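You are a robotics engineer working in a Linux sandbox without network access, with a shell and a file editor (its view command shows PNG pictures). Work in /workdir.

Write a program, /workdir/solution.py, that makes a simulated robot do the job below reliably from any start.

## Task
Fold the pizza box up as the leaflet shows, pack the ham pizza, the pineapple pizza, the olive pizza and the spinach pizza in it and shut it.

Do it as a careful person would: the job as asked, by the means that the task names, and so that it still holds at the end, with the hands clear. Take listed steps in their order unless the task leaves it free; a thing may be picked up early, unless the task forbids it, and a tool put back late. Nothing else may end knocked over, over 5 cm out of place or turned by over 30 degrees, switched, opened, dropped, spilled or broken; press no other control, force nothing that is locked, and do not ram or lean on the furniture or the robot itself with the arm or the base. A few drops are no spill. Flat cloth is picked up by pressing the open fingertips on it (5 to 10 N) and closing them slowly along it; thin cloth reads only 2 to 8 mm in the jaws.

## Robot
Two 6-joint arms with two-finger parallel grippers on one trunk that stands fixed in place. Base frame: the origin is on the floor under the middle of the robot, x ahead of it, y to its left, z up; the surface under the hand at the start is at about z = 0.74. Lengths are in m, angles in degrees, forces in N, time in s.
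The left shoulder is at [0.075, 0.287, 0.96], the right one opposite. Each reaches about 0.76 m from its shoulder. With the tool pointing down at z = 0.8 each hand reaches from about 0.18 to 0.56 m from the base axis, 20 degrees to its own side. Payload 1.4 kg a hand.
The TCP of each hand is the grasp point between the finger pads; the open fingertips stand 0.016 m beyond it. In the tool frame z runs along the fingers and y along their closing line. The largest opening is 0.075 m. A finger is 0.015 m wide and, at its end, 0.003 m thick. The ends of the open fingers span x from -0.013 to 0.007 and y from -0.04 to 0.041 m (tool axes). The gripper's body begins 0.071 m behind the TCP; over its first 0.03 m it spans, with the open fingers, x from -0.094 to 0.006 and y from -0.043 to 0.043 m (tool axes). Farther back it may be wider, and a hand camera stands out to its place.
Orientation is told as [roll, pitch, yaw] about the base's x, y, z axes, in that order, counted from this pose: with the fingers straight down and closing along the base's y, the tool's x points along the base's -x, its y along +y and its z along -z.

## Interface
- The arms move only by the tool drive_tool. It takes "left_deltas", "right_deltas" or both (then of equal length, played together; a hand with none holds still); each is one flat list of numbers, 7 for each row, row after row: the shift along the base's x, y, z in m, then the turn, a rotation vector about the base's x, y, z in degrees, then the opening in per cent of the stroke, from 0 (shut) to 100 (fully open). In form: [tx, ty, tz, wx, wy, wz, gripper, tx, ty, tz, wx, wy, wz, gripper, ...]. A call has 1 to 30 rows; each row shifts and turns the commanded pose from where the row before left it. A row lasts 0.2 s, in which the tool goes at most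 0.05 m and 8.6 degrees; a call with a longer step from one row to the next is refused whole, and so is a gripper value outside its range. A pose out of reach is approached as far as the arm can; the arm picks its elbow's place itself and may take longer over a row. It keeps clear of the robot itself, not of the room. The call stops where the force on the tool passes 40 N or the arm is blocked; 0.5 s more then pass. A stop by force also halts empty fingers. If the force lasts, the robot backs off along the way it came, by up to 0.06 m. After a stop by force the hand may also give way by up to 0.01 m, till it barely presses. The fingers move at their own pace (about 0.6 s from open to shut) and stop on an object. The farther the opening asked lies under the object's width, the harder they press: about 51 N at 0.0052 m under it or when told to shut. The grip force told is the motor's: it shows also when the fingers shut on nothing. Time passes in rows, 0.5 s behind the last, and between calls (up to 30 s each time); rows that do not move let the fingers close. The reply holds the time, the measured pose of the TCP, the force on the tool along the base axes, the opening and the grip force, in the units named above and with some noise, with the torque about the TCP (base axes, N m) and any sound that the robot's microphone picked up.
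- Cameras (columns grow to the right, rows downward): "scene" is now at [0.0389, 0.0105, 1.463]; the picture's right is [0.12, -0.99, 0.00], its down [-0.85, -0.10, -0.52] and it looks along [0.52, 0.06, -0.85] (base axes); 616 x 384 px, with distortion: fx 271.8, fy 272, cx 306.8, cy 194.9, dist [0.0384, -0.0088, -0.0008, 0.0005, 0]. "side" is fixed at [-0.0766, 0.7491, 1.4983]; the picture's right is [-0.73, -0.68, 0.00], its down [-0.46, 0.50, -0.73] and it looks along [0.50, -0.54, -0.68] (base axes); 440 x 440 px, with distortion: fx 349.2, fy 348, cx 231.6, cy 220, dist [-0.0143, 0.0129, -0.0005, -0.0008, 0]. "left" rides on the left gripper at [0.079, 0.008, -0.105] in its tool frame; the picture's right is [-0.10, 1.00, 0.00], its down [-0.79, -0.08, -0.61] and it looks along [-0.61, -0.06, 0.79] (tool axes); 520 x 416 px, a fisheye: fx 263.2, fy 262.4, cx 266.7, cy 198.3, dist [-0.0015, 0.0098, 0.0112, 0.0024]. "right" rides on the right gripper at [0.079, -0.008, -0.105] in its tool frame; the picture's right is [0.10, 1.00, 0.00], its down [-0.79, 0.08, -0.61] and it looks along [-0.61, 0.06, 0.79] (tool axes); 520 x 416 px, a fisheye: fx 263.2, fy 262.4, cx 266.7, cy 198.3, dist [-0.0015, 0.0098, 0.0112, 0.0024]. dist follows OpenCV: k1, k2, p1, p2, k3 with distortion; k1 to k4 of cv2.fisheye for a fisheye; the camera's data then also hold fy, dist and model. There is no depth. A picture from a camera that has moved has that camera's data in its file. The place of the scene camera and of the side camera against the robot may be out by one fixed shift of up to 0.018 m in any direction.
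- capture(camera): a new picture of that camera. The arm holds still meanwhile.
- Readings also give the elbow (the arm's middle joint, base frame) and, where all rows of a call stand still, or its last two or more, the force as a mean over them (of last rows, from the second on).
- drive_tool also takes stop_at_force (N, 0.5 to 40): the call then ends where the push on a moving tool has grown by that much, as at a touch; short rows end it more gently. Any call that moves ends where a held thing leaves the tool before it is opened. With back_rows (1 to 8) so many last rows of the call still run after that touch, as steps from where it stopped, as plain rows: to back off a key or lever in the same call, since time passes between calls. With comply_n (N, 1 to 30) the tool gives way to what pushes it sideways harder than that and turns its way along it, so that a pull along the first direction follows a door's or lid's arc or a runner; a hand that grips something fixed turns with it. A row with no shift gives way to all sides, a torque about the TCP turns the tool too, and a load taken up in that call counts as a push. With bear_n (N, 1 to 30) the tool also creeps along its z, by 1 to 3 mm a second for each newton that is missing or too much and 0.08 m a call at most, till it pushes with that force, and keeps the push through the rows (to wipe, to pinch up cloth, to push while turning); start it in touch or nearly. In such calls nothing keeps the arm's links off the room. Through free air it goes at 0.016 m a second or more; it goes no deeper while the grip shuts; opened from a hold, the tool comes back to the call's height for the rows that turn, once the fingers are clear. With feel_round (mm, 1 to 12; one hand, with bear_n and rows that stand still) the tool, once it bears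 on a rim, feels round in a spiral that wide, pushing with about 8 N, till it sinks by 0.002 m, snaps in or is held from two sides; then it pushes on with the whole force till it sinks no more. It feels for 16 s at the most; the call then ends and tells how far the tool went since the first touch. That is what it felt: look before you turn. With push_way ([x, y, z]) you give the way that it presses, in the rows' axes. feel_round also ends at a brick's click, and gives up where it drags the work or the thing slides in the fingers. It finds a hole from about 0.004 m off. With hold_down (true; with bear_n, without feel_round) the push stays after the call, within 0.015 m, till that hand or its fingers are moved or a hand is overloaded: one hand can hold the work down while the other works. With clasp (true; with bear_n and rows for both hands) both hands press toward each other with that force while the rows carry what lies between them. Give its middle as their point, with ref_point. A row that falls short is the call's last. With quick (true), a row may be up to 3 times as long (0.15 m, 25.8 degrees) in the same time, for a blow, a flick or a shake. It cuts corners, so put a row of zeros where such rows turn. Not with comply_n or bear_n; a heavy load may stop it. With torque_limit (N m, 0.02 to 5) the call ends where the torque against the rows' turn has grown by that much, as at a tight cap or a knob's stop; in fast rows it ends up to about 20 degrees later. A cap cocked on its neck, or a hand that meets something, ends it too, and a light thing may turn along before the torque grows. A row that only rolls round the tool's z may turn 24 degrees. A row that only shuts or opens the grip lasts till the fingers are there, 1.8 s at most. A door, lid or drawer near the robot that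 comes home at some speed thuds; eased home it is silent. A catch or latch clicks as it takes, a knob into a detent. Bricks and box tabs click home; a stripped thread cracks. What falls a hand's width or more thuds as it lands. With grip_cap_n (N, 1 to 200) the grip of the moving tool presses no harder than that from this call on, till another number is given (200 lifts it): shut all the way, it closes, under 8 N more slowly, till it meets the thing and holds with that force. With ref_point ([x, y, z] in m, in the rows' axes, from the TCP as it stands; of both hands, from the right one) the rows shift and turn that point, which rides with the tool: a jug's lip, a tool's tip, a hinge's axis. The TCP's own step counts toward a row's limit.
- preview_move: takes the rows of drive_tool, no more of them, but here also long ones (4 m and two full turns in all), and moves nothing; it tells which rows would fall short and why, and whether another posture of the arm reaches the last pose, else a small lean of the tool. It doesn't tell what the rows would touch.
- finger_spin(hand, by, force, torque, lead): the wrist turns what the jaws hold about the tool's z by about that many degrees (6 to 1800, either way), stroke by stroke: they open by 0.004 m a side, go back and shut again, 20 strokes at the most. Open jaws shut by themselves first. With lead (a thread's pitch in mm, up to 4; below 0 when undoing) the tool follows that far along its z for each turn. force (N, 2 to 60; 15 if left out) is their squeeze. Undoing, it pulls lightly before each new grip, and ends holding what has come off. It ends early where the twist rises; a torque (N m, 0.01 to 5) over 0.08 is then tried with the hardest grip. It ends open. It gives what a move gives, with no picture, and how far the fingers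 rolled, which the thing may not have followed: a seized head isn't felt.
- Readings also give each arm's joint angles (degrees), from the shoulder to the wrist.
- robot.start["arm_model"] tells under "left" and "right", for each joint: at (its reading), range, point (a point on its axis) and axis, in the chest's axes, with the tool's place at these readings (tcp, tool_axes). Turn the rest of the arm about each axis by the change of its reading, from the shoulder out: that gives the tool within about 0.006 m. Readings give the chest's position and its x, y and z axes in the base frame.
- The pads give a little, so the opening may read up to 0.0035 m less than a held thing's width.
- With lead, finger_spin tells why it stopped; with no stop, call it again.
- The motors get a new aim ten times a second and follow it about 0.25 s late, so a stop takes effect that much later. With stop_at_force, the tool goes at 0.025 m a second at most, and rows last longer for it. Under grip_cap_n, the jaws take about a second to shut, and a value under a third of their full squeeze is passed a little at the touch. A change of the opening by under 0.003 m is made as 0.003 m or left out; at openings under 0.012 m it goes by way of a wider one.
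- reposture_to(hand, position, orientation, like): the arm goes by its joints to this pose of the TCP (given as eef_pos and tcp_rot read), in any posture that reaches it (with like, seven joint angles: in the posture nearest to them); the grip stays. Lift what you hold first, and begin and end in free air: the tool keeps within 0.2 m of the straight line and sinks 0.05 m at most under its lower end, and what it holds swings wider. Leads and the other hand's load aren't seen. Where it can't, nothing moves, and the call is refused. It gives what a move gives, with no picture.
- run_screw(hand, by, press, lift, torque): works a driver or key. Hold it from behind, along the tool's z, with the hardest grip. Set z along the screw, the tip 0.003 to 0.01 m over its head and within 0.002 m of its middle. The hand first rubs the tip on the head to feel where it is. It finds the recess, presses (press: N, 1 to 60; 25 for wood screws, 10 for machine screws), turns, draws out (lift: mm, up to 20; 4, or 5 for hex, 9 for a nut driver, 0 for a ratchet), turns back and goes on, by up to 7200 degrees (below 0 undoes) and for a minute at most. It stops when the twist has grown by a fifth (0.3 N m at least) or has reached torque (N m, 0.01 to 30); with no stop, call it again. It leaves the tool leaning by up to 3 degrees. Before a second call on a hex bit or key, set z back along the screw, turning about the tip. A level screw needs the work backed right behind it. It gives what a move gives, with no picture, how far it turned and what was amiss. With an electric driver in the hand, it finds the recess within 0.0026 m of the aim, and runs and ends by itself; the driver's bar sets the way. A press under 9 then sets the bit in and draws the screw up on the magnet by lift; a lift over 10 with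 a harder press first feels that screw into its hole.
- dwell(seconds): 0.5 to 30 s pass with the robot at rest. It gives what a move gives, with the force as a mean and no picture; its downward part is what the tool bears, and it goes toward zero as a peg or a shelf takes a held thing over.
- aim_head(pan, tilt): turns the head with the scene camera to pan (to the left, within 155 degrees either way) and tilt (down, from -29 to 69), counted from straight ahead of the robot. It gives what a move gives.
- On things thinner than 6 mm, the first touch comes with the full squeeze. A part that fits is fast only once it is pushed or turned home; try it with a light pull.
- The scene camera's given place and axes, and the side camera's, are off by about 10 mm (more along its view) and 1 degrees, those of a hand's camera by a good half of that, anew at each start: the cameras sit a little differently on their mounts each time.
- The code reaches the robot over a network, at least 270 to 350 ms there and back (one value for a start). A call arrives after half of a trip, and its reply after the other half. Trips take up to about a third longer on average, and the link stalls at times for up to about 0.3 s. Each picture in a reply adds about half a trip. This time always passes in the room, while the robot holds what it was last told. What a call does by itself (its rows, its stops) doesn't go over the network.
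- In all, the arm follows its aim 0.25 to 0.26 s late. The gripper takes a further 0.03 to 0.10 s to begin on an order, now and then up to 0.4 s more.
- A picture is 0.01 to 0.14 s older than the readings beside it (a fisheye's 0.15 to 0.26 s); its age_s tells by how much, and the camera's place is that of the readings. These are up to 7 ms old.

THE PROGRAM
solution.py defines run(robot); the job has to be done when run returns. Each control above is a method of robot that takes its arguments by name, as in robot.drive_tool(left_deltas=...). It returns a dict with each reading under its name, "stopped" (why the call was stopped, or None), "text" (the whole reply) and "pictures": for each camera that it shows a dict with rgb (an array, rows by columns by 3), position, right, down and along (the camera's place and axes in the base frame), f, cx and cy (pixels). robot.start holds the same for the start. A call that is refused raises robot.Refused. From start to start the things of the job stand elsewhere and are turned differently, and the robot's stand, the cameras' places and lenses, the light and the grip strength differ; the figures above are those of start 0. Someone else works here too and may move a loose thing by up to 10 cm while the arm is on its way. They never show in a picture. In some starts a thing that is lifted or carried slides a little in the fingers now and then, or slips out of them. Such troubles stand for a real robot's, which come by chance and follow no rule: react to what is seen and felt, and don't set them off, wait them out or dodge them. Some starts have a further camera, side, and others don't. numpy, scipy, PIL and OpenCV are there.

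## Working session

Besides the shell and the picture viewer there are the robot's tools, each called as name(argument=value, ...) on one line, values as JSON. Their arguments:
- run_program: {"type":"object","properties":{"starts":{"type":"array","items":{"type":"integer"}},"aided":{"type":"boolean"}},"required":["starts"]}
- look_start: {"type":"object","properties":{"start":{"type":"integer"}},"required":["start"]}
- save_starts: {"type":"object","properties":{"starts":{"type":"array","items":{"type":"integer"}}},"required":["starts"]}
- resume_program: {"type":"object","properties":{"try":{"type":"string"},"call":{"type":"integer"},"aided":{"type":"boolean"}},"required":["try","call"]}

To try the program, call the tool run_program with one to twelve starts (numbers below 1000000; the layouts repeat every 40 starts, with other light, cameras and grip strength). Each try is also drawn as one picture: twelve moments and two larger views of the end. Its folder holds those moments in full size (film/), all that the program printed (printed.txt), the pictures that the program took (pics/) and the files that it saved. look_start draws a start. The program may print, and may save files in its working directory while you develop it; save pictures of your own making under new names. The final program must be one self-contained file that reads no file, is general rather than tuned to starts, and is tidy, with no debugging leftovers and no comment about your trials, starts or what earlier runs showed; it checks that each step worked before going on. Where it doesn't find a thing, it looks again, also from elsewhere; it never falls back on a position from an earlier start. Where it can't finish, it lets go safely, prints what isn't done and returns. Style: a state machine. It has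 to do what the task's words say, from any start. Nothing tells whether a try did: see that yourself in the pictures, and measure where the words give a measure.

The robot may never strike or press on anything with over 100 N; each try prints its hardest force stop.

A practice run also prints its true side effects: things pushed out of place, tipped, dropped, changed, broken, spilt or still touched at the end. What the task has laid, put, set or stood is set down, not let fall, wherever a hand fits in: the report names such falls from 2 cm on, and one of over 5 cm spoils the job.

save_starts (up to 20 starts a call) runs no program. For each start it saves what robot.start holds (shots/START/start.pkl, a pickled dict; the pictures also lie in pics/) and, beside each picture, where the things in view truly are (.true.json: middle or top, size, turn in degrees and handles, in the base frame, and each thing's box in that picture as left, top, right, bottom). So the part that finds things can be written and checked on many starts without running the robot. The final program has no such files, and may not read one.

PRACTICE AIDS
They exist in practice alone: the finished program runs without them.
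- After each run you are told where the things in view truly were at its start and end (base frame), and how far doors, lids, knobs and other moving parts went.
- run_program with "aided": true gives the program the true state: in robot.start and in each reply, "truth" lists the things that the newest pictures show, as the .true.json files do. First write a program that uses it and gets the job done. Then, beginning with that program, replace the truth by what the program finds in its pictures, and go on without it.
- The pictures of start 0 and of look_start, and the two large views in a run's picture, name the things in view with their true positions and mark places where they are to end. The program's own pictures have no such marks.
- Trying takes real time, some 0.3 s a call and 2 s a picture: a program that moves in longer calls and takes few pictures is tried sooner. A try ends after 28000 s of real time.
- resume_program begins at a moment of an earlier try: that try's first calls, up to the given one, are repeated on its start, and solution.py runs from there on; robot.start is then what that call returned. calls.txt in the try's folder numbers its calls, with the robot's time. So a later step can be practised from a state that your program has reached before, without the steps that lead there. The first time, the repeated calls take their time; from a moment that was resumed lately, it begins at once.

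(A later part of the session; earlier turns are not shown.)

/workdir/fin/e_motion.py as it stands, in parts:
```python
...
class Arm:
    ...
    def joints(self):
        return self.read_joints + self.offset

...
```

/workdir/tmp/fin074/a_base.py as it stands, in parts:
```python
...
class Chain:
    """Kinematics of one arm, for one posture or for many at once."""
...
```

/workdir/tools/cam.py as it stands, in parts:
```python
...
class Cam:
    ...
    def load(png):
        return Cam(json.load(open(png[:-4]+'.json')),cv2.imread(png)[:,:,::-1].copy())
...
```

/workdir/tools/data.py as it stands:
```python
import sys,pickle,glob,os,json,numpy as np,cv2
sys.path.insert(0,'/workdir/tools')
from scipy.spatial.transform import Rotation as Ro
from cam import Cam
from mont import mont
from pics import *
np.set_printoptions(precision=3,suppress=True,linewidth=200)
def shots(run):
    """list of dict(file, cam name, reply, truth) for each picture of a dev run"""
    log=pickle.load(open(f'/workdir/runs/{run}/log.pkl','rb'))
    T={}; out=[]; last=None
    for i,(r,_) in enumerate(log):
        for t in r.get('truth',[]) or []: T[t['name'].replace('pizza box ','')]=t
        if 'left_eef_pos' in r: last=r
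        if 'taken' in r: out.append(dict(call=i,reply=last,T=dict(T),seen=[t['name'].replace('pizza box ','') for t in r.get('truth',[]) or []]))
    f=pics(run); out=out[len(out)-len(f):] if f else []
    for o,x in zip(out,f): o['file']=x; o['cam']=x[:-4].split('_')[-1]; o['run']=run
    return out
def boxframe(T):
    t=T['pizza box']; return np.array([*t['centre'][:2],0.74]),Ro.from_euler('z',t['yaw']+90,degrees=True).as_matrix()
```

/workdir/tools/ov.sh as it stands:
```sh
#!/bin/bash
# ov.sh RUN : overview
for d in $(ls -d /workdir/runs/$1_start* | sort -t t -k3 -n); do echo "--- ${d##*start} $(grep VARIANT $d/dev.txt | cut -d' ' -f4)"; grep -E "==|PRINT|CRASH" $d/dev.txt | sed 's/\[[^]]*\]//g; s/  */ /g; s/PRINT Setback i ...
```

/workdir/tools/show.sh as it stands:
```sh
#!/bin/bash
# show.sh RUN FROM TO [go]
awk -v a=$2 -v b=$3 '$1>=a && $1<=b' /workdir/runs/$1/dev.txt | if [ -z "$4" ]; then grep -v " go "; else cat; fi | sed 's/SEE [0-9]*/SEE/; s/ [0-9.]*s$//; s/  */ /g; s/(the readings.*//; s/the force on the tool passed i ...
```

```bash
cd /workdir && tools/show.sh 076_start37 747 787 go; echo; tools/show.sh 076_start1 845 870 go; echo; tools/show.sh 076_start2 819 866 go
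```

```text
747 SEE right sh 0.94 err [-3.7 -3.4 -0.7] lfe-4 wt+13 iw-10
747 == PACK 1711s [331 28 11] 
748 CHECKPOINT SHUT
748 CARRY [320. 40. 30.] [35. 94. 28.]
749 go R[-182 -461 242] e[0 1 2] F[-1 -1 4] w75/0 | 
750 go L[30 60 111] e[-2 -1 -2] F[1 -1 -4] w75/0 | 
752 SEE left sh 0.93 err [ 0.3 -5.8 -0.9] lfe-4 wt+13 iw-10
753 go L[32 87 80] e[-4 0 -3] F[-3 5 1] w40/0 | 
754 do L[30 88 23] e[-6 0 -5] F[0 1 -2] w40/0 | 
755 do L[31 89 28] e[1 0 0] F[3 -1 3] w2/28 | 335 28 10 
756 do L[29 88 30] e[2 1 2] F[-3 4 4] w2/28 | 325 51 31 
757 do L[31 78 99] e[6 -10 6] F[-1 -1 3] w26/0 | 
758 go L[24 57 111] e[-1 -1 -2] F[0 -7 1] w75/0 | 
760 SEE left sh 0.92 err [-1.6 -6.9 -0.9] lfe-4 wt+13 iw-10
760 ARRANGE Lid 2 room 20
761 go L[251 -10 201] e[-1 -1 7] F[-5 5 -4] w75/0 | 
763 SEE left back wall sh 0.86 0.97 a=38 err [-1. -6.3 -0.9] lfe-4 rfe-4 lbe+4 wt+14 iw-9
764 go R[-23 -239 100] e[0 1 0] F[7 -1 0] w75/0 | 
766 SEE right sh 0.84 err [-4. -3.1 -1. ] ls+3 lfe-4 rfe-4 wt+14 iw-9
767 go L[269 -6 159] e[-4 -1 -3] F[0 0 -4] w75/0 | 
768 do L[269 -7 113] e[-5 -1 -4] F[-4 4 -2] w75/0 | 
769 do L[9 3 146] e[0 3 2] F[-3 3 -3] w75/0 | lid=39
771 SEE right lid sh 0.89 0.86 a=35 err [-10.3 -7.4 0.9] lfe-4 rfe-4 wt+14 iw-9 bw+53 lid-3 rw-4
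772 do L[-9 3 115] e[1 0 3] F[0 0 -7] w75/1 | 313 39 33 lid=56
774 SEE right lid sh 0.96 0.93 a=58 err [-5.1 -2.1 -1.2] lfe-4 rfe-4 wt+14 iw-9 bw+50
775 !! stopped in row 5 (left hand): the held thing left the tool; the commanded pose is now the 
776 do L[-28 3 71] e[4 1 2] F[2 6 1] w54/2 | 312 37 33 lid=81 flap=109
778 do L[-18 4 55] e[4 2 2] F[-2 -3 -11] w75/0 | 302 31 34 lid=90 flap=90
779 do L[-15 -8 252] e[7 -10 7] F[-1 -5 2] w75/0 | 
780 go R[-15 -231 98] e[0 2 -2] F[-4 1 1] w75/0 | 
783 go L[-102 55 191] e[2 -1 1] F[0 6 -1] w75/0 | 
785 SEE left lid sh 0.81 0.71 a=88 err [-2.9 -3.7 -1. ] ls+4 lfe-4 rfe-4 wt+10 iw-7 bw+53 lw-3 flap-19
786 go L[190 389 243] e[2 -1 3] F[0 0 4] w75/0 | 
787 go R[-325 -371 242] e[1 1 2] F[-3 4 -2] w75/0 | lbe=90
787 == SHUT 1816s [302 31 34] lbe=90 lid=90 flap=90
787 PRINT The box is folded, packed and shut.

845 SEE right sh 0.87 err [-13.9 7.9 -0.9] lfe+8 rfe+4 fw+9 iw+6
845 == PACK 1901s [329 99 20] 
846 CHECKPOINT SHUT
846 ARRANGE Lid 0 room 19
847 go L[257 1 160] e[9 -7 -31] F[9 -6 3] w75/0 | 
849 SEE left back wall sh 0.88 0.92 a=38 err [-8.6 3.5 -0.3] ls+3 lfe+9 rfe+7 fw+10 iw+7
850 go R[-19 -228 103] e[4 0 3] F[4 0 2] w75/0 | 
852 SEE right sh 0.90 err [-15. 0.2 -0.6] ls+5 lfe+9 rfe+7 fw+10 iw+7
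853 go L[268 2 104] e[1 -1 -55] F[0 1 1] w75/0 | 
854 do L[269 2 106] e[2 -1 -8] F[-11 9 -1] w75/0 | 
855 do L[0 8 141] e[0 3 -3] F[-4 5 -2] w75/0 | lid=41
857 SEE right lid sh 0.91 0.86 a=37 err [-16.5 -1.4 -0.7] ls+5 lfe+9 rfe+7 fw+10 iw+7 bw+54 rw-3
858 do L[4 7 129] e[19 -1 17] F[-3 -2 -9] w75/1 | 317 92 21 
860 SEE right lid sh 0.98 0.96 a=40 err [-14.6 1. -0.3] ls+5 lfe+9 rfe+7 fw+10 iw+7 bw+53 rw-3
861 do L[17 4 114] e[42 -6 45] F[2 -6 -18] w55/5 | 302 82 22 bw=91 rw=80 flap=82
862 do L[31 4 249] e[7 -8 4] F[-1 0 2] w75/0 | 257 62 21 rbe=93 lid=20 flap=77
863 go R[37 -223 100] e[0 0 0] F[-5 -1 0] w75/0 | 
866 go L[-60 63 189] e[2 -1 -1] F[0 5 -1] w75/0 | 
868 SEE left lid FAIL err [45.4 31. -0.3] ls+5 lfe+9 rfe+7 rbe-5 fw+10 iw+7 lid+21
868 SEE left lid FAIL err [45.4 31. -0.3] ls+5 lfe+9 rfe+7 rbe-5 fw+10 iw+7 bw-49 lid+21
868 PRINT Setback in shutting the lid: the lid is not where it should be
868 SETBACK ls=91 rs=89 lfe=90 rfe=90 lbe=94 rbe=93 fw=89 wt=87 iw=92 bw=91 lid=20 lw=91 rw=79 flap=77
869 go L[127 376 236] e[0 -1 -4] F[6 2 4] w75/0 | bw=42
870 do R[45 -229 200] e[9 2 1] F[0 -1 2] w75/0 | 

819 SEE right sh 0.86 err [-3.2 11.2 2. ] lfe+9 rfe+4 fw+8 wt+11 iw-4 lw-3
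819 == PACK 1910s [330 47 8] 
820 CHECKPOINT SHUT
820 CARRY [320. 40. 30.] [35. 94. 28.]
821 go R[-161 -488 244] e[-1 2 4] F[-1 -1 3] w75/0 | 
822 go L[31 76 108] e[0 -1 -5] F[-1 1 -2] w75/0 | 
824 SEE left sh 0.83 err [-3.1 10.1 1.9] lfe+9 rfe+6 fw+7 wt+11 iw-4
825 go L[30 103 80] e[0 -2 -3] F[-4 5 0] w40/0 | 
826 do L[28 106 24] e[-2 1 -4] F[1 1 -3] w40/0 | 
827 do L[29 108 29] e[2 -1 1] F[2 0 5] w3/28 | 
828 do L[32 106 29] e[1 -1 1] F[-3 5 4] w3/28 | 324 29 27 
829 do L[36 98 98] e[6 -10 5] F[-1 -2 2] w26/0 | 
830 go L[32 77 110] e[0 0 -3] F[1 -6 1] w75/0 | 
832 SEE left sh 0.86 err [-3. 8.8 2.3] lfe+9 rfe+6 fw+6 wt+11 iw-4
832 ARRANGE Lid 0 room 21
833 go L[281 0 152] e[18 -20 -36] F[10 -11 5] w75/0 | bw=31 lid=-2 flap=71
835 SEE left back wall sh 0.80 0.83 a=32 err [4. 8.1 3.2] lfe+9 lbe+5 fw+8 wt+12 iw-4
836 go R[4 -227 101] e[-1 3 1] F[8 -1 0] w75/0 | 326 30 26 flap=65
838 SEE right sh 0.85 err [-5.4 8.2 2.6] lfe+8 fw+8 wt+12 iw-3
839 go L[297 23 62] e[-1 -2 -69] F[9 -8 6] w75/0 | bw=18 lid=-5 flap=70
840 do L[286 32 71] e[-8 3 -15] F[-10 11 1] w75/0 | 329 31 25 bw=22 lid=-3 flap=62
841 do L[2 7 147] e[0 -4 4] F[-2 6 -2] w75/0 | 336 34 25 wt=83
843 SEE right lid FAIL err [-15.4 4.2 3.6] lfe+8 fw+8 wt+12 iw-3 bw+68
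844 do L[-30 5 117] e[-4 -4 5] F[0 1 -2] w75/0 | 
846 SEE right lid sh 0.81 0.80 a=68 err [-33.2 -3.2 3.8] lfe+8 fw+8 wt+12 iw-3 bw+68 lid+72
847 do L[-62 3 73] e[-1 -6 3] F[1 5 2] w53/0 | 
849 do L[-65 11 44] e[-2 2 -8] F[1 0 -3] w75/0 | 
850 do L[-56 -1 251] e[6 -10 6] F[1 -6 4] w75/0 | 
851 go R[-31 -223 100] e[0 1 0] F[-6 2 -1] w75/0 | 
854 go L[-148 51 192] e[1 -2 2] F[0 6 -2] w75/0 | 
856 SEE left lid sh 0.78 0.72 a=-8 err [-4.7 8.2 2.6] lfe+11 wt+13 iw-4 bw+59 lid-5 lw+16
856 PRINT Setback in shutting the lid: the lid does not stay shut
856 SETBACK ls=89 rs=89 lfe=90 rfe=90 lbe=93 rbe=91 fw=89 wt=83 iw=96 bw=22 lid=-3 lw=81 rw=85 flap=62
857 go L[93 424 240] e[0 -2 0] F[-2 2 1] w75/0 | bw=24
858 do R[-27 -231 201] e[5 1 2] F[0 -1 2] w75/0 | 
859 go R[-298 -407 243] e[-2 0 3] F[-4 5 -3] w75/0 | 
862 SEE scene FAIL err [ -16. -344. -19.] lfe+11 wt+13 iw-4 bw+57 lid-5 lw+16
863 go R[-259 -513 100] e[-9 9 0] F[0 0 -2] w75/0 | 
866 !! as far as the arm can: row 22 (row 22: the arm would meet the robot's body; short by 0.013 m and 1.0 degrees)
866 PRINT Setback in shutting the lid: the left hand falls short
866 SETBACK ls=89 rs=89 lfe=90 rfe=90 lbe=93 rbe=91 fw=89 wt=83 iw=96 bw=24 lid=-3 lw=81 rw=85 flap=62
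```

```bash
cd /workdir && tools/show.sh 076_start3 800 835 go; echo; tools/show.sh 076_start39 946 985 go; echo; tools/show.sh 076_start33 782 812 go
```

```text
800 do L[28 87 28] e[-1 1 0] F[-4 5 3] w2/28 | 343 110 20 
801 do L[37 79 100] e[10 -7 7] F[1 1 3] w26/0 | 
802 go L[26 57 107] e[-2 1 -6] F[3 -6 1] w75/0 | 
804 SEE left sh 0.89 err [ 0. -6.3 -1.2] ls+3 lfe-5 rfe-4 wt+8 iw-3 rw-5
804 ARRANGE Lid 2 room -8
805 go L[249 -10 130] e[-8 1 -63] F[4 -2 1] w75/0 | bw=33 flap=77
807 SEE left back wall sh 0.87 0.79 a=31 err [-0. -5.8 -1.5] ls+4 lfe-5 rfe-4 wt+9 iw-5 flap+5
808 go R[-23 -238 100] e[0 2 0] F[7 1 1] w75/0 | 
810 SEE right sh 0.79 err [-2. -4.9 -1.1] ls+5 lfe-5 rfe-4 wt+7 iw-6 flap+4
811 go L[246 14 50] e[-47 24 -87] F[3 -1 1] w75/0 | bw=18 lid=-4
812 do L[260 6 51] e[-33 16 -42] F[1 0 1] w75/0 | 
813 do L[5 4 137] e[-7 8 -6] F[-5 4 -1] w75/0 | 
815 SEE right lid FAIL err [-1. -4.9 -1.1] ls+5 lfe-5 rfe-4 wt+7 iw-6 bw+73 lid+3 flap+4
816 do L[-23 3 103] e[-7 7 -9] F[-4 5 0] w75/0 | 
818 SEE right lid sh 0.71 0.70 a=73 err [-32.7 -15.9 -2.9] ls+5 lfe-5 rfe-4 wt+7 iw-6 bw+74 lid+77 rw-3 flap+4
819 do L[-71 3 63] e[-6 5 -6] F[2 -5 0] w56/0 | 
821 do L[-78 13 37] e[-11 15 -16] F[1 -2 0] w74/0 | 
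822 do L[-65 -9 240] e[2 -7 -5] F[-1 -1 3] w74/0 | 
823 go R[-64 -238 102] e[-1 0 2] F[-7 1 0] w75/0 | 
826 go L[-150 53 186] e[-2 1 -4] F[0 1 -1] w74/0 | 
828 SEE left lid sh 0.91 0.86 a=8 err [-3.6 -6.4 -0.9] ls+4 lfe-5 wt+5 bw+68 lid+12 lw+10 rw-3 flap+4
828 PRINT Setback in shutting the lid: the lid does not stay shut
828 SETBACK ls=89 rs=89 lfe=90 rfe=90 lbe=95 rbe=90 fw=89 wt=85 iw=94 bw=17 lid=-4 lw=82 rw=91 flap=77
829 go L[22 360 234] e[-1 -4 -6] F[6 3 4] w74/0 | 
830 do R[-59 -242 206] e[7 4 4] F[-1 -1 2] w75/0 | 
831 go R[-290 -501 242] e[1 -1 2] F[-3 4 -1] w75/0 | 
834 SEE scene FAIL err [ 2. -332.5 -23. ] ls+4 lfe-5 wt+5 bw+66 lid+12 lw+10 rw-3 flap+4
835 go R[-218 -522 100] e[0 1 0] F[1 0 -4] w75/0 | 

946 SEE right sh 0.89 err [0.4 6.8 2.4] lfe-4 wt+5
946 == PACK 2183s [336 88 18] 
947 CHECKPOINT SHUT
947 ARRANGE Lid 2 room 31
948 !! ched as far as the arm can: row 16 (row 16: the arm would meet the other arm; short by 0.01 m and 4.0 degrees)
948 PRINT Setback in shutting the lid: the left hand falls short
948 SETBACK ls=90 rs=89 lfe=90 rfe=90 lbe=94 rbe=92 fw=89 wt=84 iw=96 bw=39 lw=91 rw=81 flap=75
949 go L[36 377 245] e[12 -7 5] F[-5 -1 -2] w75/0 | 
950 do R[-30 -34 209] e[8 6 1] F[1 0 2] w75/0 | 
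951 go R[-266 -491 244] e[-5 0 4] F[-3 4 -2] w75/0 | 
954 SEE scene sh 0.96 err [-0.2 8.7 2.8] ls+3 lfe-5 wt+6
955 go R[-1 -229 101] e[0 -2 1] F[8 1 0] w75/0 | 
958 go L[-123 50 185] e[-8 -2 -5] F[-3 4 -2] w75/0 | 
960 SEE left lid FAIL err [-0.2 8.7 2.8] ls+3 lfe-5 wt+6 bw+49
960 SEE left lid sh 0.87 0.94 a=14 err [-2.4 5.1 2.1] ls+3 wt+7 bw-3 lid+15 lw+5
961 CHECKPOINT SHUT
961 ARRANGE Lid 2 room 28
962 go L[244 3 208] e[7 -11 -5] F[8 -5 4] w75/0 | 
964 SEE left back wall sh 0.78 0.80 a=36 err [-0.7 9.9 2.4] wt+9 lw+5 rw-4
965 go R[-2 -226 99] e[0 0 -1] F[-8 -1 0] w75/0 | 
967 SEE right sh 0.75 err [-3.3 6.4 2.8] wt+9 lw+5 rw-4
968 go L[271 20 128] e[-8 0 -32] F[7 -4 2] w75/0 | 
969 do L[272 20 108] e[-6 -1 -7] F[-11 7 -1] w75/0 | 
970 do L[71 8 143] e[-2 0 0] F[-5 4 -3] w75/0 | 281 67 20 bw=91 lid=12
972 SEE right lid FAIL err [51.7 27.4 0.8] wt+9 lid-11 lw+5 rw-4
973 do L[52 4 132] e[7 -4 20] F[1 -2 -9] w75/0 | bw=82 lid=38
975 SEE right lid FAIL err [51.7 27.4 0.8] wt+9 bw+9 lid-38 lw+5 rw-4
976 !! stopped in row 5 (left hand): the held thing left the tool; the commanded pose is now the 
977 do L[51 1 119] e[27 -11 50] F[9 -10 -29] w54/4 | 287 64 20 rs=90 lbe=99 rbe=96 bw=71 lid=59 rw=86 flap=104
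978 do L[41 0 252] e[7 -9 7] F[-1 0 2] w75/0 | 276 64 20 lid=29 rw=81 flap=76
979 go R[52 -225 99] e[0 2 -1] F[-7 -1 1] w75/0 | 
982 go L[-55 56 189] e[-3 -2 -1] F[-1 6 -3] w75/0 | 
984 SEE left lid FAIL err [56.7 30.4 0.8] lbe-4 wt+9 bw+17 lid-27 lw+6 rw-5
984 SEE left lid FAIL err [56.7 30.4 0.8] lbe-4 wt+9 bw-29 lid-27 lw+6 rw-5
984 PRINT Setback in shutting the lid: the lid is not where it should be
984 SETBACK ls=90 rs=90 lfe=90 rfe=90 lbe=99 rbe=94 fw=89 wt=84 iw=96 bw=71 lid=29 lw=90 rw=81 flap=76
985 go L[101 383 236] e[-1 -1 -4] F[6 2 4] w75/0 | bw=44

782 SEE left flap sh 0.84 0.96 a=81 err [11.4 0. -1.9] rfe+4 wt+5 iw-3 rw+15
782 == LID_EDGES 1880s [180 94 41] lbe=84 lw=88 rw=75 flap=79
783 CHECKPOINT BACK_WALL
783 CARRY [340. 140. 0.] [200. 90.5 22. ]
784 go L[214 43 106] e[3 -3 -1] F[-3 4 0] w73/0 | 
786 SEE left sh 0.85 err [11.3 0.3 -1.6] rfe+4 wt+5 iw-3 rw+15
787 go L[213 75 76] e[1 -3 -1] F[-3 5 0] w39/0 | 
788 do L[210 78 17] e[-2 0 -5] F[0 1 -2] w39/0 | 
789 do L[209 78 24] e[1 -2 2] F[-3 5 3] w2/27 | 180 96 40 
790 do L[216 77 33] e[5 4 11] F[13 -1 0] w2/28 | 331 151 2 lw=87
791 do L[219 76 95] e[7 4 8] F[0 0 2] w26/0 | 
792 go L[210 42 100] e[0 0 -7] F[-5 1 -2] w75/0 | 
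794 SEE left sh 0.81 err [21.1 -6.5 -1.6] rfe+4 wt+5 iw-3 rw+15
794 ARRANGE BackWall 0 room 13
795 go L[226 27 206] e[4 0 6] F[10 -3 4] w75/0 | 
797 SEE left back wall sh 0.93 0.93 a=3 err [20.6 -8. -1.4] rfe+4 wt+5 iw-3 bw+4 flap+4
798 go R[-36 -94 81] e[-3 -1 -1] F[-1 -1 -4] w0/45 | 
799 do R[-24 -62 12] e[-2 -4 0] F[3 6 -2] w0/46 | 
800 do R[-22 -56 3] e[-1 -3 0] F[0 3 -18] w0/45 | 
801 go L[196 86 20] e[-71 10 -66] F[2 0 0] w40/0 | 
802 do L[276 74 36] e[9 -2 17] F[13 -1 -1] w40/0 | 
805 do L[78 81 122] e[-10 11 -31] F[-2 -2 -4] w3/11 | 323 155 6 lid=70 lw=89
806 do L[191 71 118] e[-6 11 -21] F[8 -3 1] w3/12 | lid=37 lw=95
807 do L[151 66 164] e[4 1 -11] F[-4 1 0] w30/0 | lid=34 lw=93
808 do R[-30 -88 92] e[4 10 5] F[-3 -5 1] w0/45 | 
809 go R[-148 -605 241] e[-1 -2 1] F[-1 0 3] w75/0 | bw=14
810 go L[234 6 203] e[5 0 3] F[6 -3 2] w75/0 | 
812 SEE left back wall sh 0.74 0.74 a=38 err [19.6 -1.9 -1.4] rfe+4 wt+5 iw-4 bw+24 lid-24 lw-6 rw+5 flap+11
812 == BACK_WALL 1968s [324 155 6] bw=14 lid=34 lw=93
```

```bash
cd /workdir; python3 - <<'E'
import sys; sys.path.insert(0,'tools')
from vis import *
np.set_printoptions(precision=1,suppress=True,linewidth=200)
st=pickle.load(open('shots/3/start.pkl','rb')); ch=Chain(st['arm_model']['left'],np.array(st['chest position'])); print(ch.limits); print(ch.points); print(ch.rest)
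for run,ns in (('076_start3',(805,811,812)),('076_start37',(761,767,768)),('076_start33',(801,802))):
    for j in pickle.load(open(f'runs/{run}/joints.pkl','rb')):
        if j['n'] in ns: print(run,j['n'],j['wanted'],j['read'],j['z'])
E
grep -h "short by" runs/07[046]_start*/dev.txt | sed 's/.*row [0-9]*: //; s/; short.*//' | sort | uniq -c
```

```text
[[-148.  -88.    2.  -88.    2. -118.]
 [ 173.  118.  175.   88.  178.  118.]]
[[  60.   300.1  919.3]
 [  77.3  290.1  960.2]
 [ 131.2  258.9 1216.7]
 [ 348.7  133.3 1193. ]
 [ 383.3  113.4 1119.3]
 [ 349.4  133.2 1083.8]]
[30.  13.7 95.5 70.5 90.4 29.5]
076_start3 805 [ 12.9  66.1  23.   87.   77.6 -60. ] [ 13.3  66.1  22.9  87.4  77.6 -60. ] 192.21496776598633
076_start3 811 [ 10.7  74.8  23.   87.   77.3 -62.2] [ 10.9  76.4  20.3  88.5  77.  -62.6] 137.31360885208153
076_start3 812 [ 10.7  74.5  23.   83.2  77.3 -62.2] [ 10.9  76.2  20.6  84.9  77.  -62.6] 92.31360885208153
076_start37 761 [ 16.   46.4  45.7  76.9  78.1 -43. ] [ 15.9  44.1  48.1  75.2  77.2 -43.3] 193.91405395478455
076_start37 767 [ 13.9  49.3  47.8  72.3  77.6 -45.3] [ 13.9  48.4  50.   71.   76.6 -45.2] 162.00938887475115
076_start37 768 [ 13.9  48.9  58.8  61.7  77.6 -45.3] [ 13.9  48.   61.2  60.1  76.4 -45.5] 117.00938887475115
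076_start33 801 [ 5.2 78.  23.  85.1 90.3  6.2] [ 5.5 82.5 17.9 88.6 90.9  5.9] 86.5
076_start33 802 [ 5.2 76.3 28.8 66.8 90.3  6.2] [ 5.5 74.7 28.4 66.3 90.7  5.7] 19.5
      4 joint 4 at its end (1 is at the shoulder)
      3 the arm can't take that pose from this posture
      4 the arm would meet the other arm
     93 the arm would meet the robot's body
```

```bash
cd /workdir && cat fin/d_scene.py; tools/show.sh 076_start34 735 806 go
```

```text
# ---------------------------------------------------------------- things on the table

BOARD, BOARD_TOP = 190.0, 10.0
PIZZA_RADIUS, PIZZA_TOP, SAUCE_RADIUS, SAUCE_TOP = 26.0, 18.0, 20.5, 13.0
LEAFLET = (193.0, 420.0, 265.0)
LEAFLET_SLOPE = 0.55


class Plan:
    """A layer of a picture seen from straight above, on a level plane."""

    def __init__(self, picture, layer, low, high, height, cell):
        self.low, self.cell = np.array(low, float), cell
        xs, ys = (np.arange(a, b, cell) for a, b in zip(low, high))
        pixels = picture.project(np.stack(np.meshgrid(xs, ys, TABLE + height, indexing='ij'), -1)[:, :, 0])
        self.values = np.where(picture.sample(picture.clear, pixels) > 0.99, picture.sample(layer, pixels), np.nan)

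    def beside(self, offset):
        """The plan's values at that offset from each cell."""
        shift = np.float32([(1, 0, offset[1] / self.cell), (0, 1, offset[0] / self.cell)])
        return cv2.warpAffine(self.values, shift, self.values.shape[::-1], None, cv2.WARP_INVERSE_MAP | cv2.INTER_LINEAR, 0, np.nan)

    def peak(self, scores):
        """The place of the highest score, and that score."""
        cell = np.unravel_index(scores.argmax(), scores.shape)
        near = np.argwhere(scores > scores[cell] - 0.03)
        near = near[np.abs(near - cell).max(1) < 4]
        return self.low + self.cell * near.mean(0), scores[cell]

    def outline(self, edges, contrast, headings):
        """Where an outline lies whose inside is higher by the contrast: x, y, heading and a score up to 1."""
        best = vec(0, 0, 0), -1.0
        for heading in headings:
            turn, scores = yaw(heading), 0
            for point, inward in edges:
                step = self.beside(turn @ (point + 7 * inward)) - self.beside(turn @ (point - 7 * inward))
                scores = scores + np.nan_to_num(np.clip(step / contrast, -1, 1))
            place, score = self.peak(scores / len(edges))
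            if score > best[1]:
                best = vec(*place, heading), score
        return best


def edges_along(*corners):
    """Points along a line of corners that runs counter-clockwise, each with the way inward."""
    edges = []
    for a, b in zip(corners, corners[1:]):
        a, b = vec(*a, 0), vec(*b, 0)
        count = max(round(np.linalg.norm(b - a) / 24), 1)
        edges += [(a + (b - a) * (k + 0.5) / count, unit(np.cross(UP, b - a))) for k in range(count)]
    return edges


def find_box(picture, belief):
    """Where the silhouette of the box, as it is folded now, stands out from the wood."""
    origin, axes = belief.frame()
    mask = np.zeros((500, 500), np.uint8)
    for outline, turn, shift in zip(BLANK.outlines, *BLANK.pose(origin, axes, belief.state[FOLDS])[:2]):
        rays = outline @ turn.T + shift - picture.eye
        shadow = (picture.eye - rays * (picture.eye[2] - TABLE - CARD) / rays[:, 2:] - origin) @ axes
        cv2.fillConvexPoly(mask, np.int32(shadow[:, :2] / 2 + 200.5), 1)
    mask = cv2.morphologyEx(mask, cv2.MORPH_CLOSE, np.ones((5, 5), np.uint8))
    contour = max(cv2.findContours(mask, cv2.RETR_EXTERNAL, cv2.CHAIN_APPROX_SIMPLE)[0], key=len)
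    corners = 2.0 * (cv2.approxPolyDP(contour, 2.5, True)[::-1, 0] - 200)
    plan = Plan(picture, -picture.hue, (50, -350), (950, 650), CARD, 5)
    return plan.outline(edges_along(*corners, corners[0]), 0.04, range(-60, 61, 3))


def find_board(picture):
    plan = Plan(picture, picture.hue, (100, -550), (800, 300), BOARD_TOP, 4)
    return plan.outline(edges_along(*BOARD / 2 * vec((-1, -1), (1, -1), (1, 1), (-1, 1), (-1, -1))), 0.08, range(-45, 45, 3))


def find_leaflet(picture):
    """The leaflet is told by the right front corner of its white foot."""
    plan = Plan(picture, -picture.warmth, (250, 50), (950, 800), 2, 5)
    return plan.outline(edges_along((0, 220), (0, 0), (LEAFLET[0] - 20, 0)), 0.35, range(-30, 41, 3))


def find_pizzas(picture, low, high, base):
    """Pizzas that lie at a height, told by their dark rings of sauce: places and scores, the best first."""
    green, warmth = (Plan(picture, layer, low, high, base + SAUCE_TOP, 1.5) for layer in (picture.colour[..., 1], picture.warmth))
    scores, bearings = 0, range(0, 360, 12)
    for bearing in bearings:
        way = vec(cos(bearing), sin(bearing))
        ring = (green.beside(way * (SAUCE_RADIUS + 3.5)) + green.beside(way * (SAUCE_RADIUS - 4.5))) / 2 - green.beside(way * SAUCE_RADIUS)
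        scores = scores + np.nan_to_num(np.clip(ring / 0.2, -0.5, 1) * (warmth.beside(way * SAUCE_RADIUS) > 0.7)) / len(bearings)
    found = []
    for _ in range(6):
        place, score = green.peak(scores)
        found.append((place, score))
        cv2.circle(scores, np.int32((place - low) / green.cell)[::-1], int(1.6 * PIZZA_RADIUS / green.cell), -1, -1)
    return found
735 do R[26 -254 38] e[-7 5 -9] F[-1 -1 -2] w75/0 | 
738 do R[30 -260 18] e[1 -1 1] F[0 0 -2] w75/0 | 
739 do R[30 -261 18] e[1 -1 1] F[1 0 -3] w75/0 | 
740 do R[33 -262 85] e[3 -2 -2] F[1 0 4] w43/4 | 
741 go R[22 -30 83] e[-6 5 -7] F[11 5 1] w43/4 | 
743 SEE right sh 0.86 err [-6.6 -2.8 -2.1] lfe-4 rfe-7 lbe+6 rbe+4 wt+4
744 go R[21 -32 81] e[-7 4 -9] F[-9 -4 0] w43/4 | 
745 do R[20 -32 45] e[-8 4 -10] F[0 0 -2] w43/4 | 
746 do R[32 -37 14] e[4 0 6] F[0 -2 -4] w43/4 | 
747 do R[35 -37 110] e[8 -1 0] F[1 0 3] w62/0 | 
748 go R[25 -34 106] e[-3 2 -4] F[9 5 0] w75/0 | 
750 SEE right sh 0.91 err [-7.1 -1.1 -1.8] lfe-4 rfe-7 rbe+3 fw-4 wt+4
751 CHECKPOINT PACK
751 ARRANGE Slot 0 room 34
752 go R[-47 -249 155] e[-8 0 -10] F[-2 0 0] w75/0 | 
755 go R[-47 -312 76] e[-8 4 -11] F[-9 1 1] w75/0 | 
756 do R[-47 -310 36] e[-8 6 -11] F[0 0 -2] w75/0 | 
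758 PRINT Setback in packing the pizzas: the pizza is gone
758 SETBACK ls=90 rs=89 lfe=90 rfe=90 lbe=94 rbe=90 fw=89 wt=86 iw=94 bw=38 lw=83 rw=84 flap=78
759 do R[-64 -309 122] e[0 3 -8] F[2 -1 3] w75/0 | 
760 go R[-414 -459 233] e[-7 4 -7] F[-3 4 -3] w75/0 | 
763 SEE scene FAIL err [ -47.5 -242. -55. ] lfe-4 rfe-7 rbe+3 fw-4 wt+4
764 CHECKPOINT PACK
764 CARRY [280. 200. 10.] [35. 94. 28.]
765 go L[-94 -173 114] e[-1 2 1] F[3 -12 2] w75/0 | 
767 SEE left FAIL err [ -47.5 -242. -55. ] lfe-4 rfe-7 rbe+3 fw-4 wt+4
768 go L[-92 -193 118] e[1 7 -30] F[2 -13 1] w75/0 | 
770 SEE left FAIL err [ -47.5 -242. -55. ] lfe-4 rfe-7 rbe+3 fw-4 wt+4
770 PRINT Setback in packing the pizzas: the box is not where it should be
770 SETBACK ls=90 rs=89 lfe=90 rfe=90 lbe=94 rbe=90 fw=89 wt=86 iw=94 bw=38 lw=83 rw=84 flap=78
771 do L[-94 -185 88] e[0 6 -130] F[1 -6 0] w75/0 | 
772 go L[67 326 239] e[0 1 -1] F[6 2 3] w75/0 | 
775 SEE scene FAIL err [ -66.7 -327. -37. ] lfe-4 rfe-7 rbe+3 fw-4 wt+4
776 CHECKPOINT PACK
776 ARRANGE Slot 3 room 7
777 go R[-44 -244 157] e[-6 4 -8] F[10 1 2] w75/0 | 
780 go R[-45 -308 79] e[-6 5 -8] F[-1 -1 -3] w75/0 | 
781 do R[-44 -308 38] e[-5 5 -9] F[0 -1 -2] w75/0 | 
784 do R[-43 -316 14] e[-2 -2 -3] F[-1 -1 -2] w75/0 | 
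785 do R[-43 -316 14] e[-2 -2 -3] F[-1 0 -2] w75/0 | 
786 do R[-48 -315 81] e[-6 -1 -6] F[1 0 5] w36/14 | 
787 go R[-280 -254 80] e[-7 1 -10] F[1 1 -3] w36/7 | 
789 SEE right FAIL err [ -66.7 -327. -37. ] lfe-4 rfe-7 rbe+3 fw-4 wt+4
790 go R[-47 -309 133] e[-5 5 -4] F[-6 0 -2] w36/7 | 
793 SEE scene FAIL err [ -55. -307. -34.] lfe-4 rfe-7 rbe+3 fw-4 wt+4
794 go R[-260 -245 79] e[-8 2 -11] F[1 1 -2] w36/7 | 
795 do R[-260 -245 45] e[-8 2 -10] F[0 1 -3] w36/7 | 
796 do R[-256 -246 8] e[-5 1 0] F[1 -1 -8] w36/7 | 
797 do R[-243 -247 115] e[9 -1 5] F[0 1 4] w62/0 | 
798 go R[-259 -246 100] e[-7 1 -10] F[-1 2 -2] w75/0 | 
800 SEE right FAIL err [ -55. -307. -34.] lfe-4 rfe-7 rbe+3 fw-4 wt+4
801 go R[-233 -245 136] e[-6 1 -9] F[5 1 1] w75/0 | 
803 SEE right FAIL err [ -55. -307. -34.] lfe-4 rfe-7 rbe+3 fw-4 wt+4
803 PRINT Setback in packing the pizzas: the box is not where it should be
803 SETBACK ls=90 rs=89 lfe=90 rfe=90 lbe=94 rbe=90 fw=89 wt=86 iw=94 bw=38 lw=83 rw=84 flap=78
804 do R[-238 -244 226] e[1 3 -6] F[0 2 2] w75/0 | 
805 go R[-415 -459 231] e[-8 4 -9] F[2 -6 4] w75/0 | 
806 CHECKPOINT PACK
```

```bash
cd /workdir && sed -n '752,757p;782,787p' runs/076_start34/calls.txt | cut -c1-260; ls runs/076_start34/pics | tail -22 | tr '\n' ' '; python3 - <<'E'
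import cv2,glob,numpy as np
d='/workdir/runs/076_start34/pics/'
fs=[glob.glob(d+'%d_*.png'%n)[0] for n in (754,757,783,763)]
ims=[cv2.resize(cv2.imread(f),(616,440)) for f in fs]
cv2.imwrite('/workdir/tmp/m.png',np.vstack([np.hstack(ims[:2]),np.hstack(ims[2:])]))
E
```

```text
752 1822.5 s drive_tool
753 1823.6 s drive_tool
754 1824.0 s capture
755 1826.6 s drive_tool
756 1828.4 s drive_tool
757 1829.4 s drive_tool
782 1886.7 s drive_tool
783 1887.1 s capture
784 1889.2 s drive_tool
785 1890.3 s drive_tool
786 1895.7 s drive_tool
787 1900.0 s drive_tool
819_right.json 819_right.png 825_scene.json 825_scene.png 829_left.json 829_left.png 832_left.json 832_left.png 837_scene.json 837_scene.png 841_right.json 841_right.png 845_right.json 845_right.png 851_right.json 851_right.png 855_scene.json 855_scene.png 862_right.json 862_right.png 865_right.json 865_right.png Traceback (most recent call last):
  File "<stdin>", line 3, in <module>
IndexError: list index out of range
```

View /workdir/tmp/m.png

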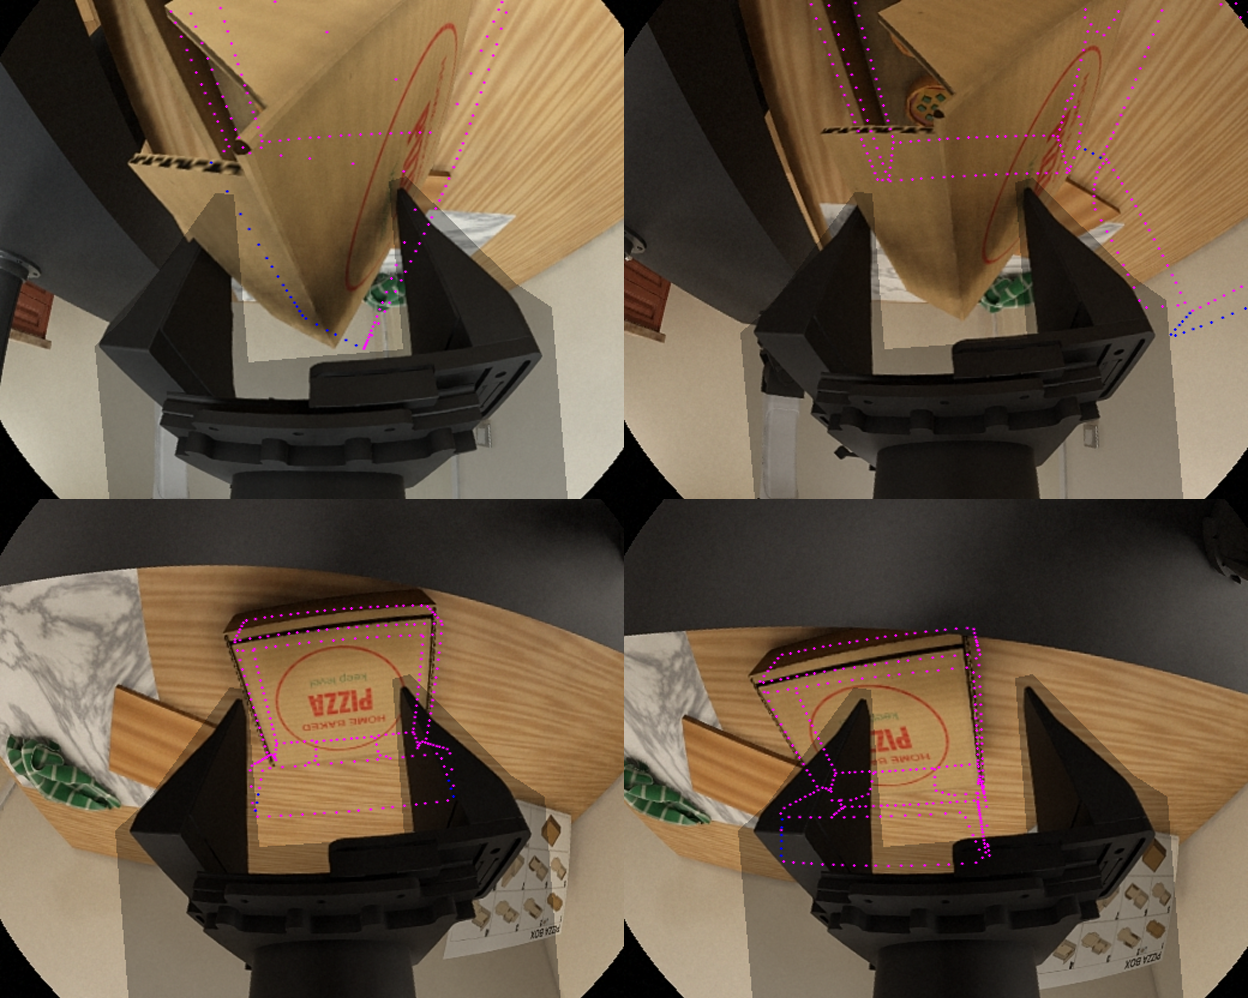

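```bash
cd /workdir && cat tools/lk.py; cat tools/bench.py
```

```text
import sys; sys.path.insert(0,'/workdir/tools')
from vis import *
np.set_printoptions(precision=1,suppress=True,linewidth=200)
def looks(run):
    st,L=pickle.load(open(f'/workdir/runs/{run}/looks.pkl','rb'))
    ch={h:Chain(st['arm_model'][h],np.array(st['chest position'])) for h in HANDS}
    files=[f for f in sorted(glob.glob(f'/workdir/runs/{run}/pics/*.png'),key=lambda f:int(os.path.basename(f).split('_')[0])) if not os.path.basename(f).startswith('000')]
    caps=[int(l.split()[0]) for l in open(f'/workdir/runs/{run}/calls.txt') if 'capture' in l]
    F=dict(zip(caps[::-1],files[::-1]))
    for l in L:
        l['run']=run
        for p in l['pics']: p['file']=F.get(p['n']); p['ch']=ch
    return L
def pic_of(l):
    f=l['file']; d=json.load(open(f[:-4]+'.json')); d['rgb']=cv2.imread(f)[:,:,::-1].copy(); h=l['cam']
    arm=types.SimpleNamespace(chain=l['ch'][h],read_joints=l['joints']) if h in HANDS else None
    return Picture(h,d,arm)
def belief_of(l):
    b=Belief(); b.state,b.spread=(x.copy() for x in l['belief']); return b
# replay logged looks through Worker.study; args: run prefix, count
from lk import *
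import time,re
def pick(pref,count):
    out=[]
    for run in sorted(r for r in os.listdir('/workdir/runs') if r.startswith(pref)):
        log={int(m[1]):m[0] for m in re.finditer(r'SEE (\d+) .*',open(f'/workdir/runs/{run}/dev.txt').read())}
        L=[l for l in looks(run) if all(p['file'] for p in l['pics'])]
        for l in L:
            e=l['belief'][0][:17]-l['truth']; k=fold_of(l['panel']) if l['panel'] else None
            if k: e[k]=0
            if np.abs(e[3:]).max()>14 or l['moved']==0: continue
            m=re.search(r'a=(-?\d+)',log.get(l['n'],''))
            l['hard']=bool(k and (not m or abs(int(m[1])-l['truth'][k])>4)); l['old']=log.get(l['n'],''); out.append(l)
    rng=np.random.default_rng(1); rng.shuffle(out)
    return [l for l in out if l['hard']][:count//2]+[l for l in out if not l['hard']][:count//2]
def work(l):
    w=Worker.__new__(Worker); w.belief=belief_of(l); pics=[pic_of(p) for p in l['pics']]; t=time.process_time(); tr=l['truth']
    angles=l['angles']
    if l['panel'] and angles and min(abs(a-tr[fold_of(l['panel'])]) for a in angles)>12: angles=list(ANY_ANGLE)
    f=w.study(pics,l['panel'],angles,l['moved']); t=time.process_time()-t
    e=w.belief.state[:17]-tr
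    return dict(run=l['run'],n=l['n'],cam=pics[0].name,panel=l['panel'],ok=bool(f),e=e,t=t,hard=l['hard'],sh=(f.share(),f.share(l['panel'] or 'floor')) if f else (0,0),true=tr[fold_of(l['panel'])] if l['panel'] else 0)
if __name__=='__main__':
    from multiprocessing import Pool
    L=pick(sys.argv[1],int(sys.argv[2])); R=Pool(2).map(work,L,1); pickle.dump(R,open('tmp/bench.pkl','wb'))
    for hard in (True,False):
        r=[x for x in R if x['hard']==hard]; g=[x for x in r if x['ok']]; a=np.array([abs(x['e'][fold_of(x['panel'])]) for x in g if x['panel']])
        print('hard' if hard else 'easy',len(r),'rejected',len(r)-len(g),'angle med %.1f >4: %d >8: %d'%(np.median(a),(a>4).sum(),(a>8).sum()),'box>9:',sum(np.hypot(*x['e'][:2])>9 for x in g),'share',np.percentile([x['sh'] for x in g],[3,20,50],axis=0).round(2).T.tolist(),'t %.1f'%np.mean([x['t'] for x in r]))
    if len(sys.argv)>3:
        for x in R:
            d=x['e'][fold_of(x['panel'])] if x['panel'] else 0
            if not x['ok'] or abs(d)>6: print(x['run'][9:],x['n'],x['cam'],x['panel'],'%d'%x['true'],'REJ' if not x['ok'] else '%+d'%d,x['e'][:3],np.round(x['sh'],2).tolist())
```

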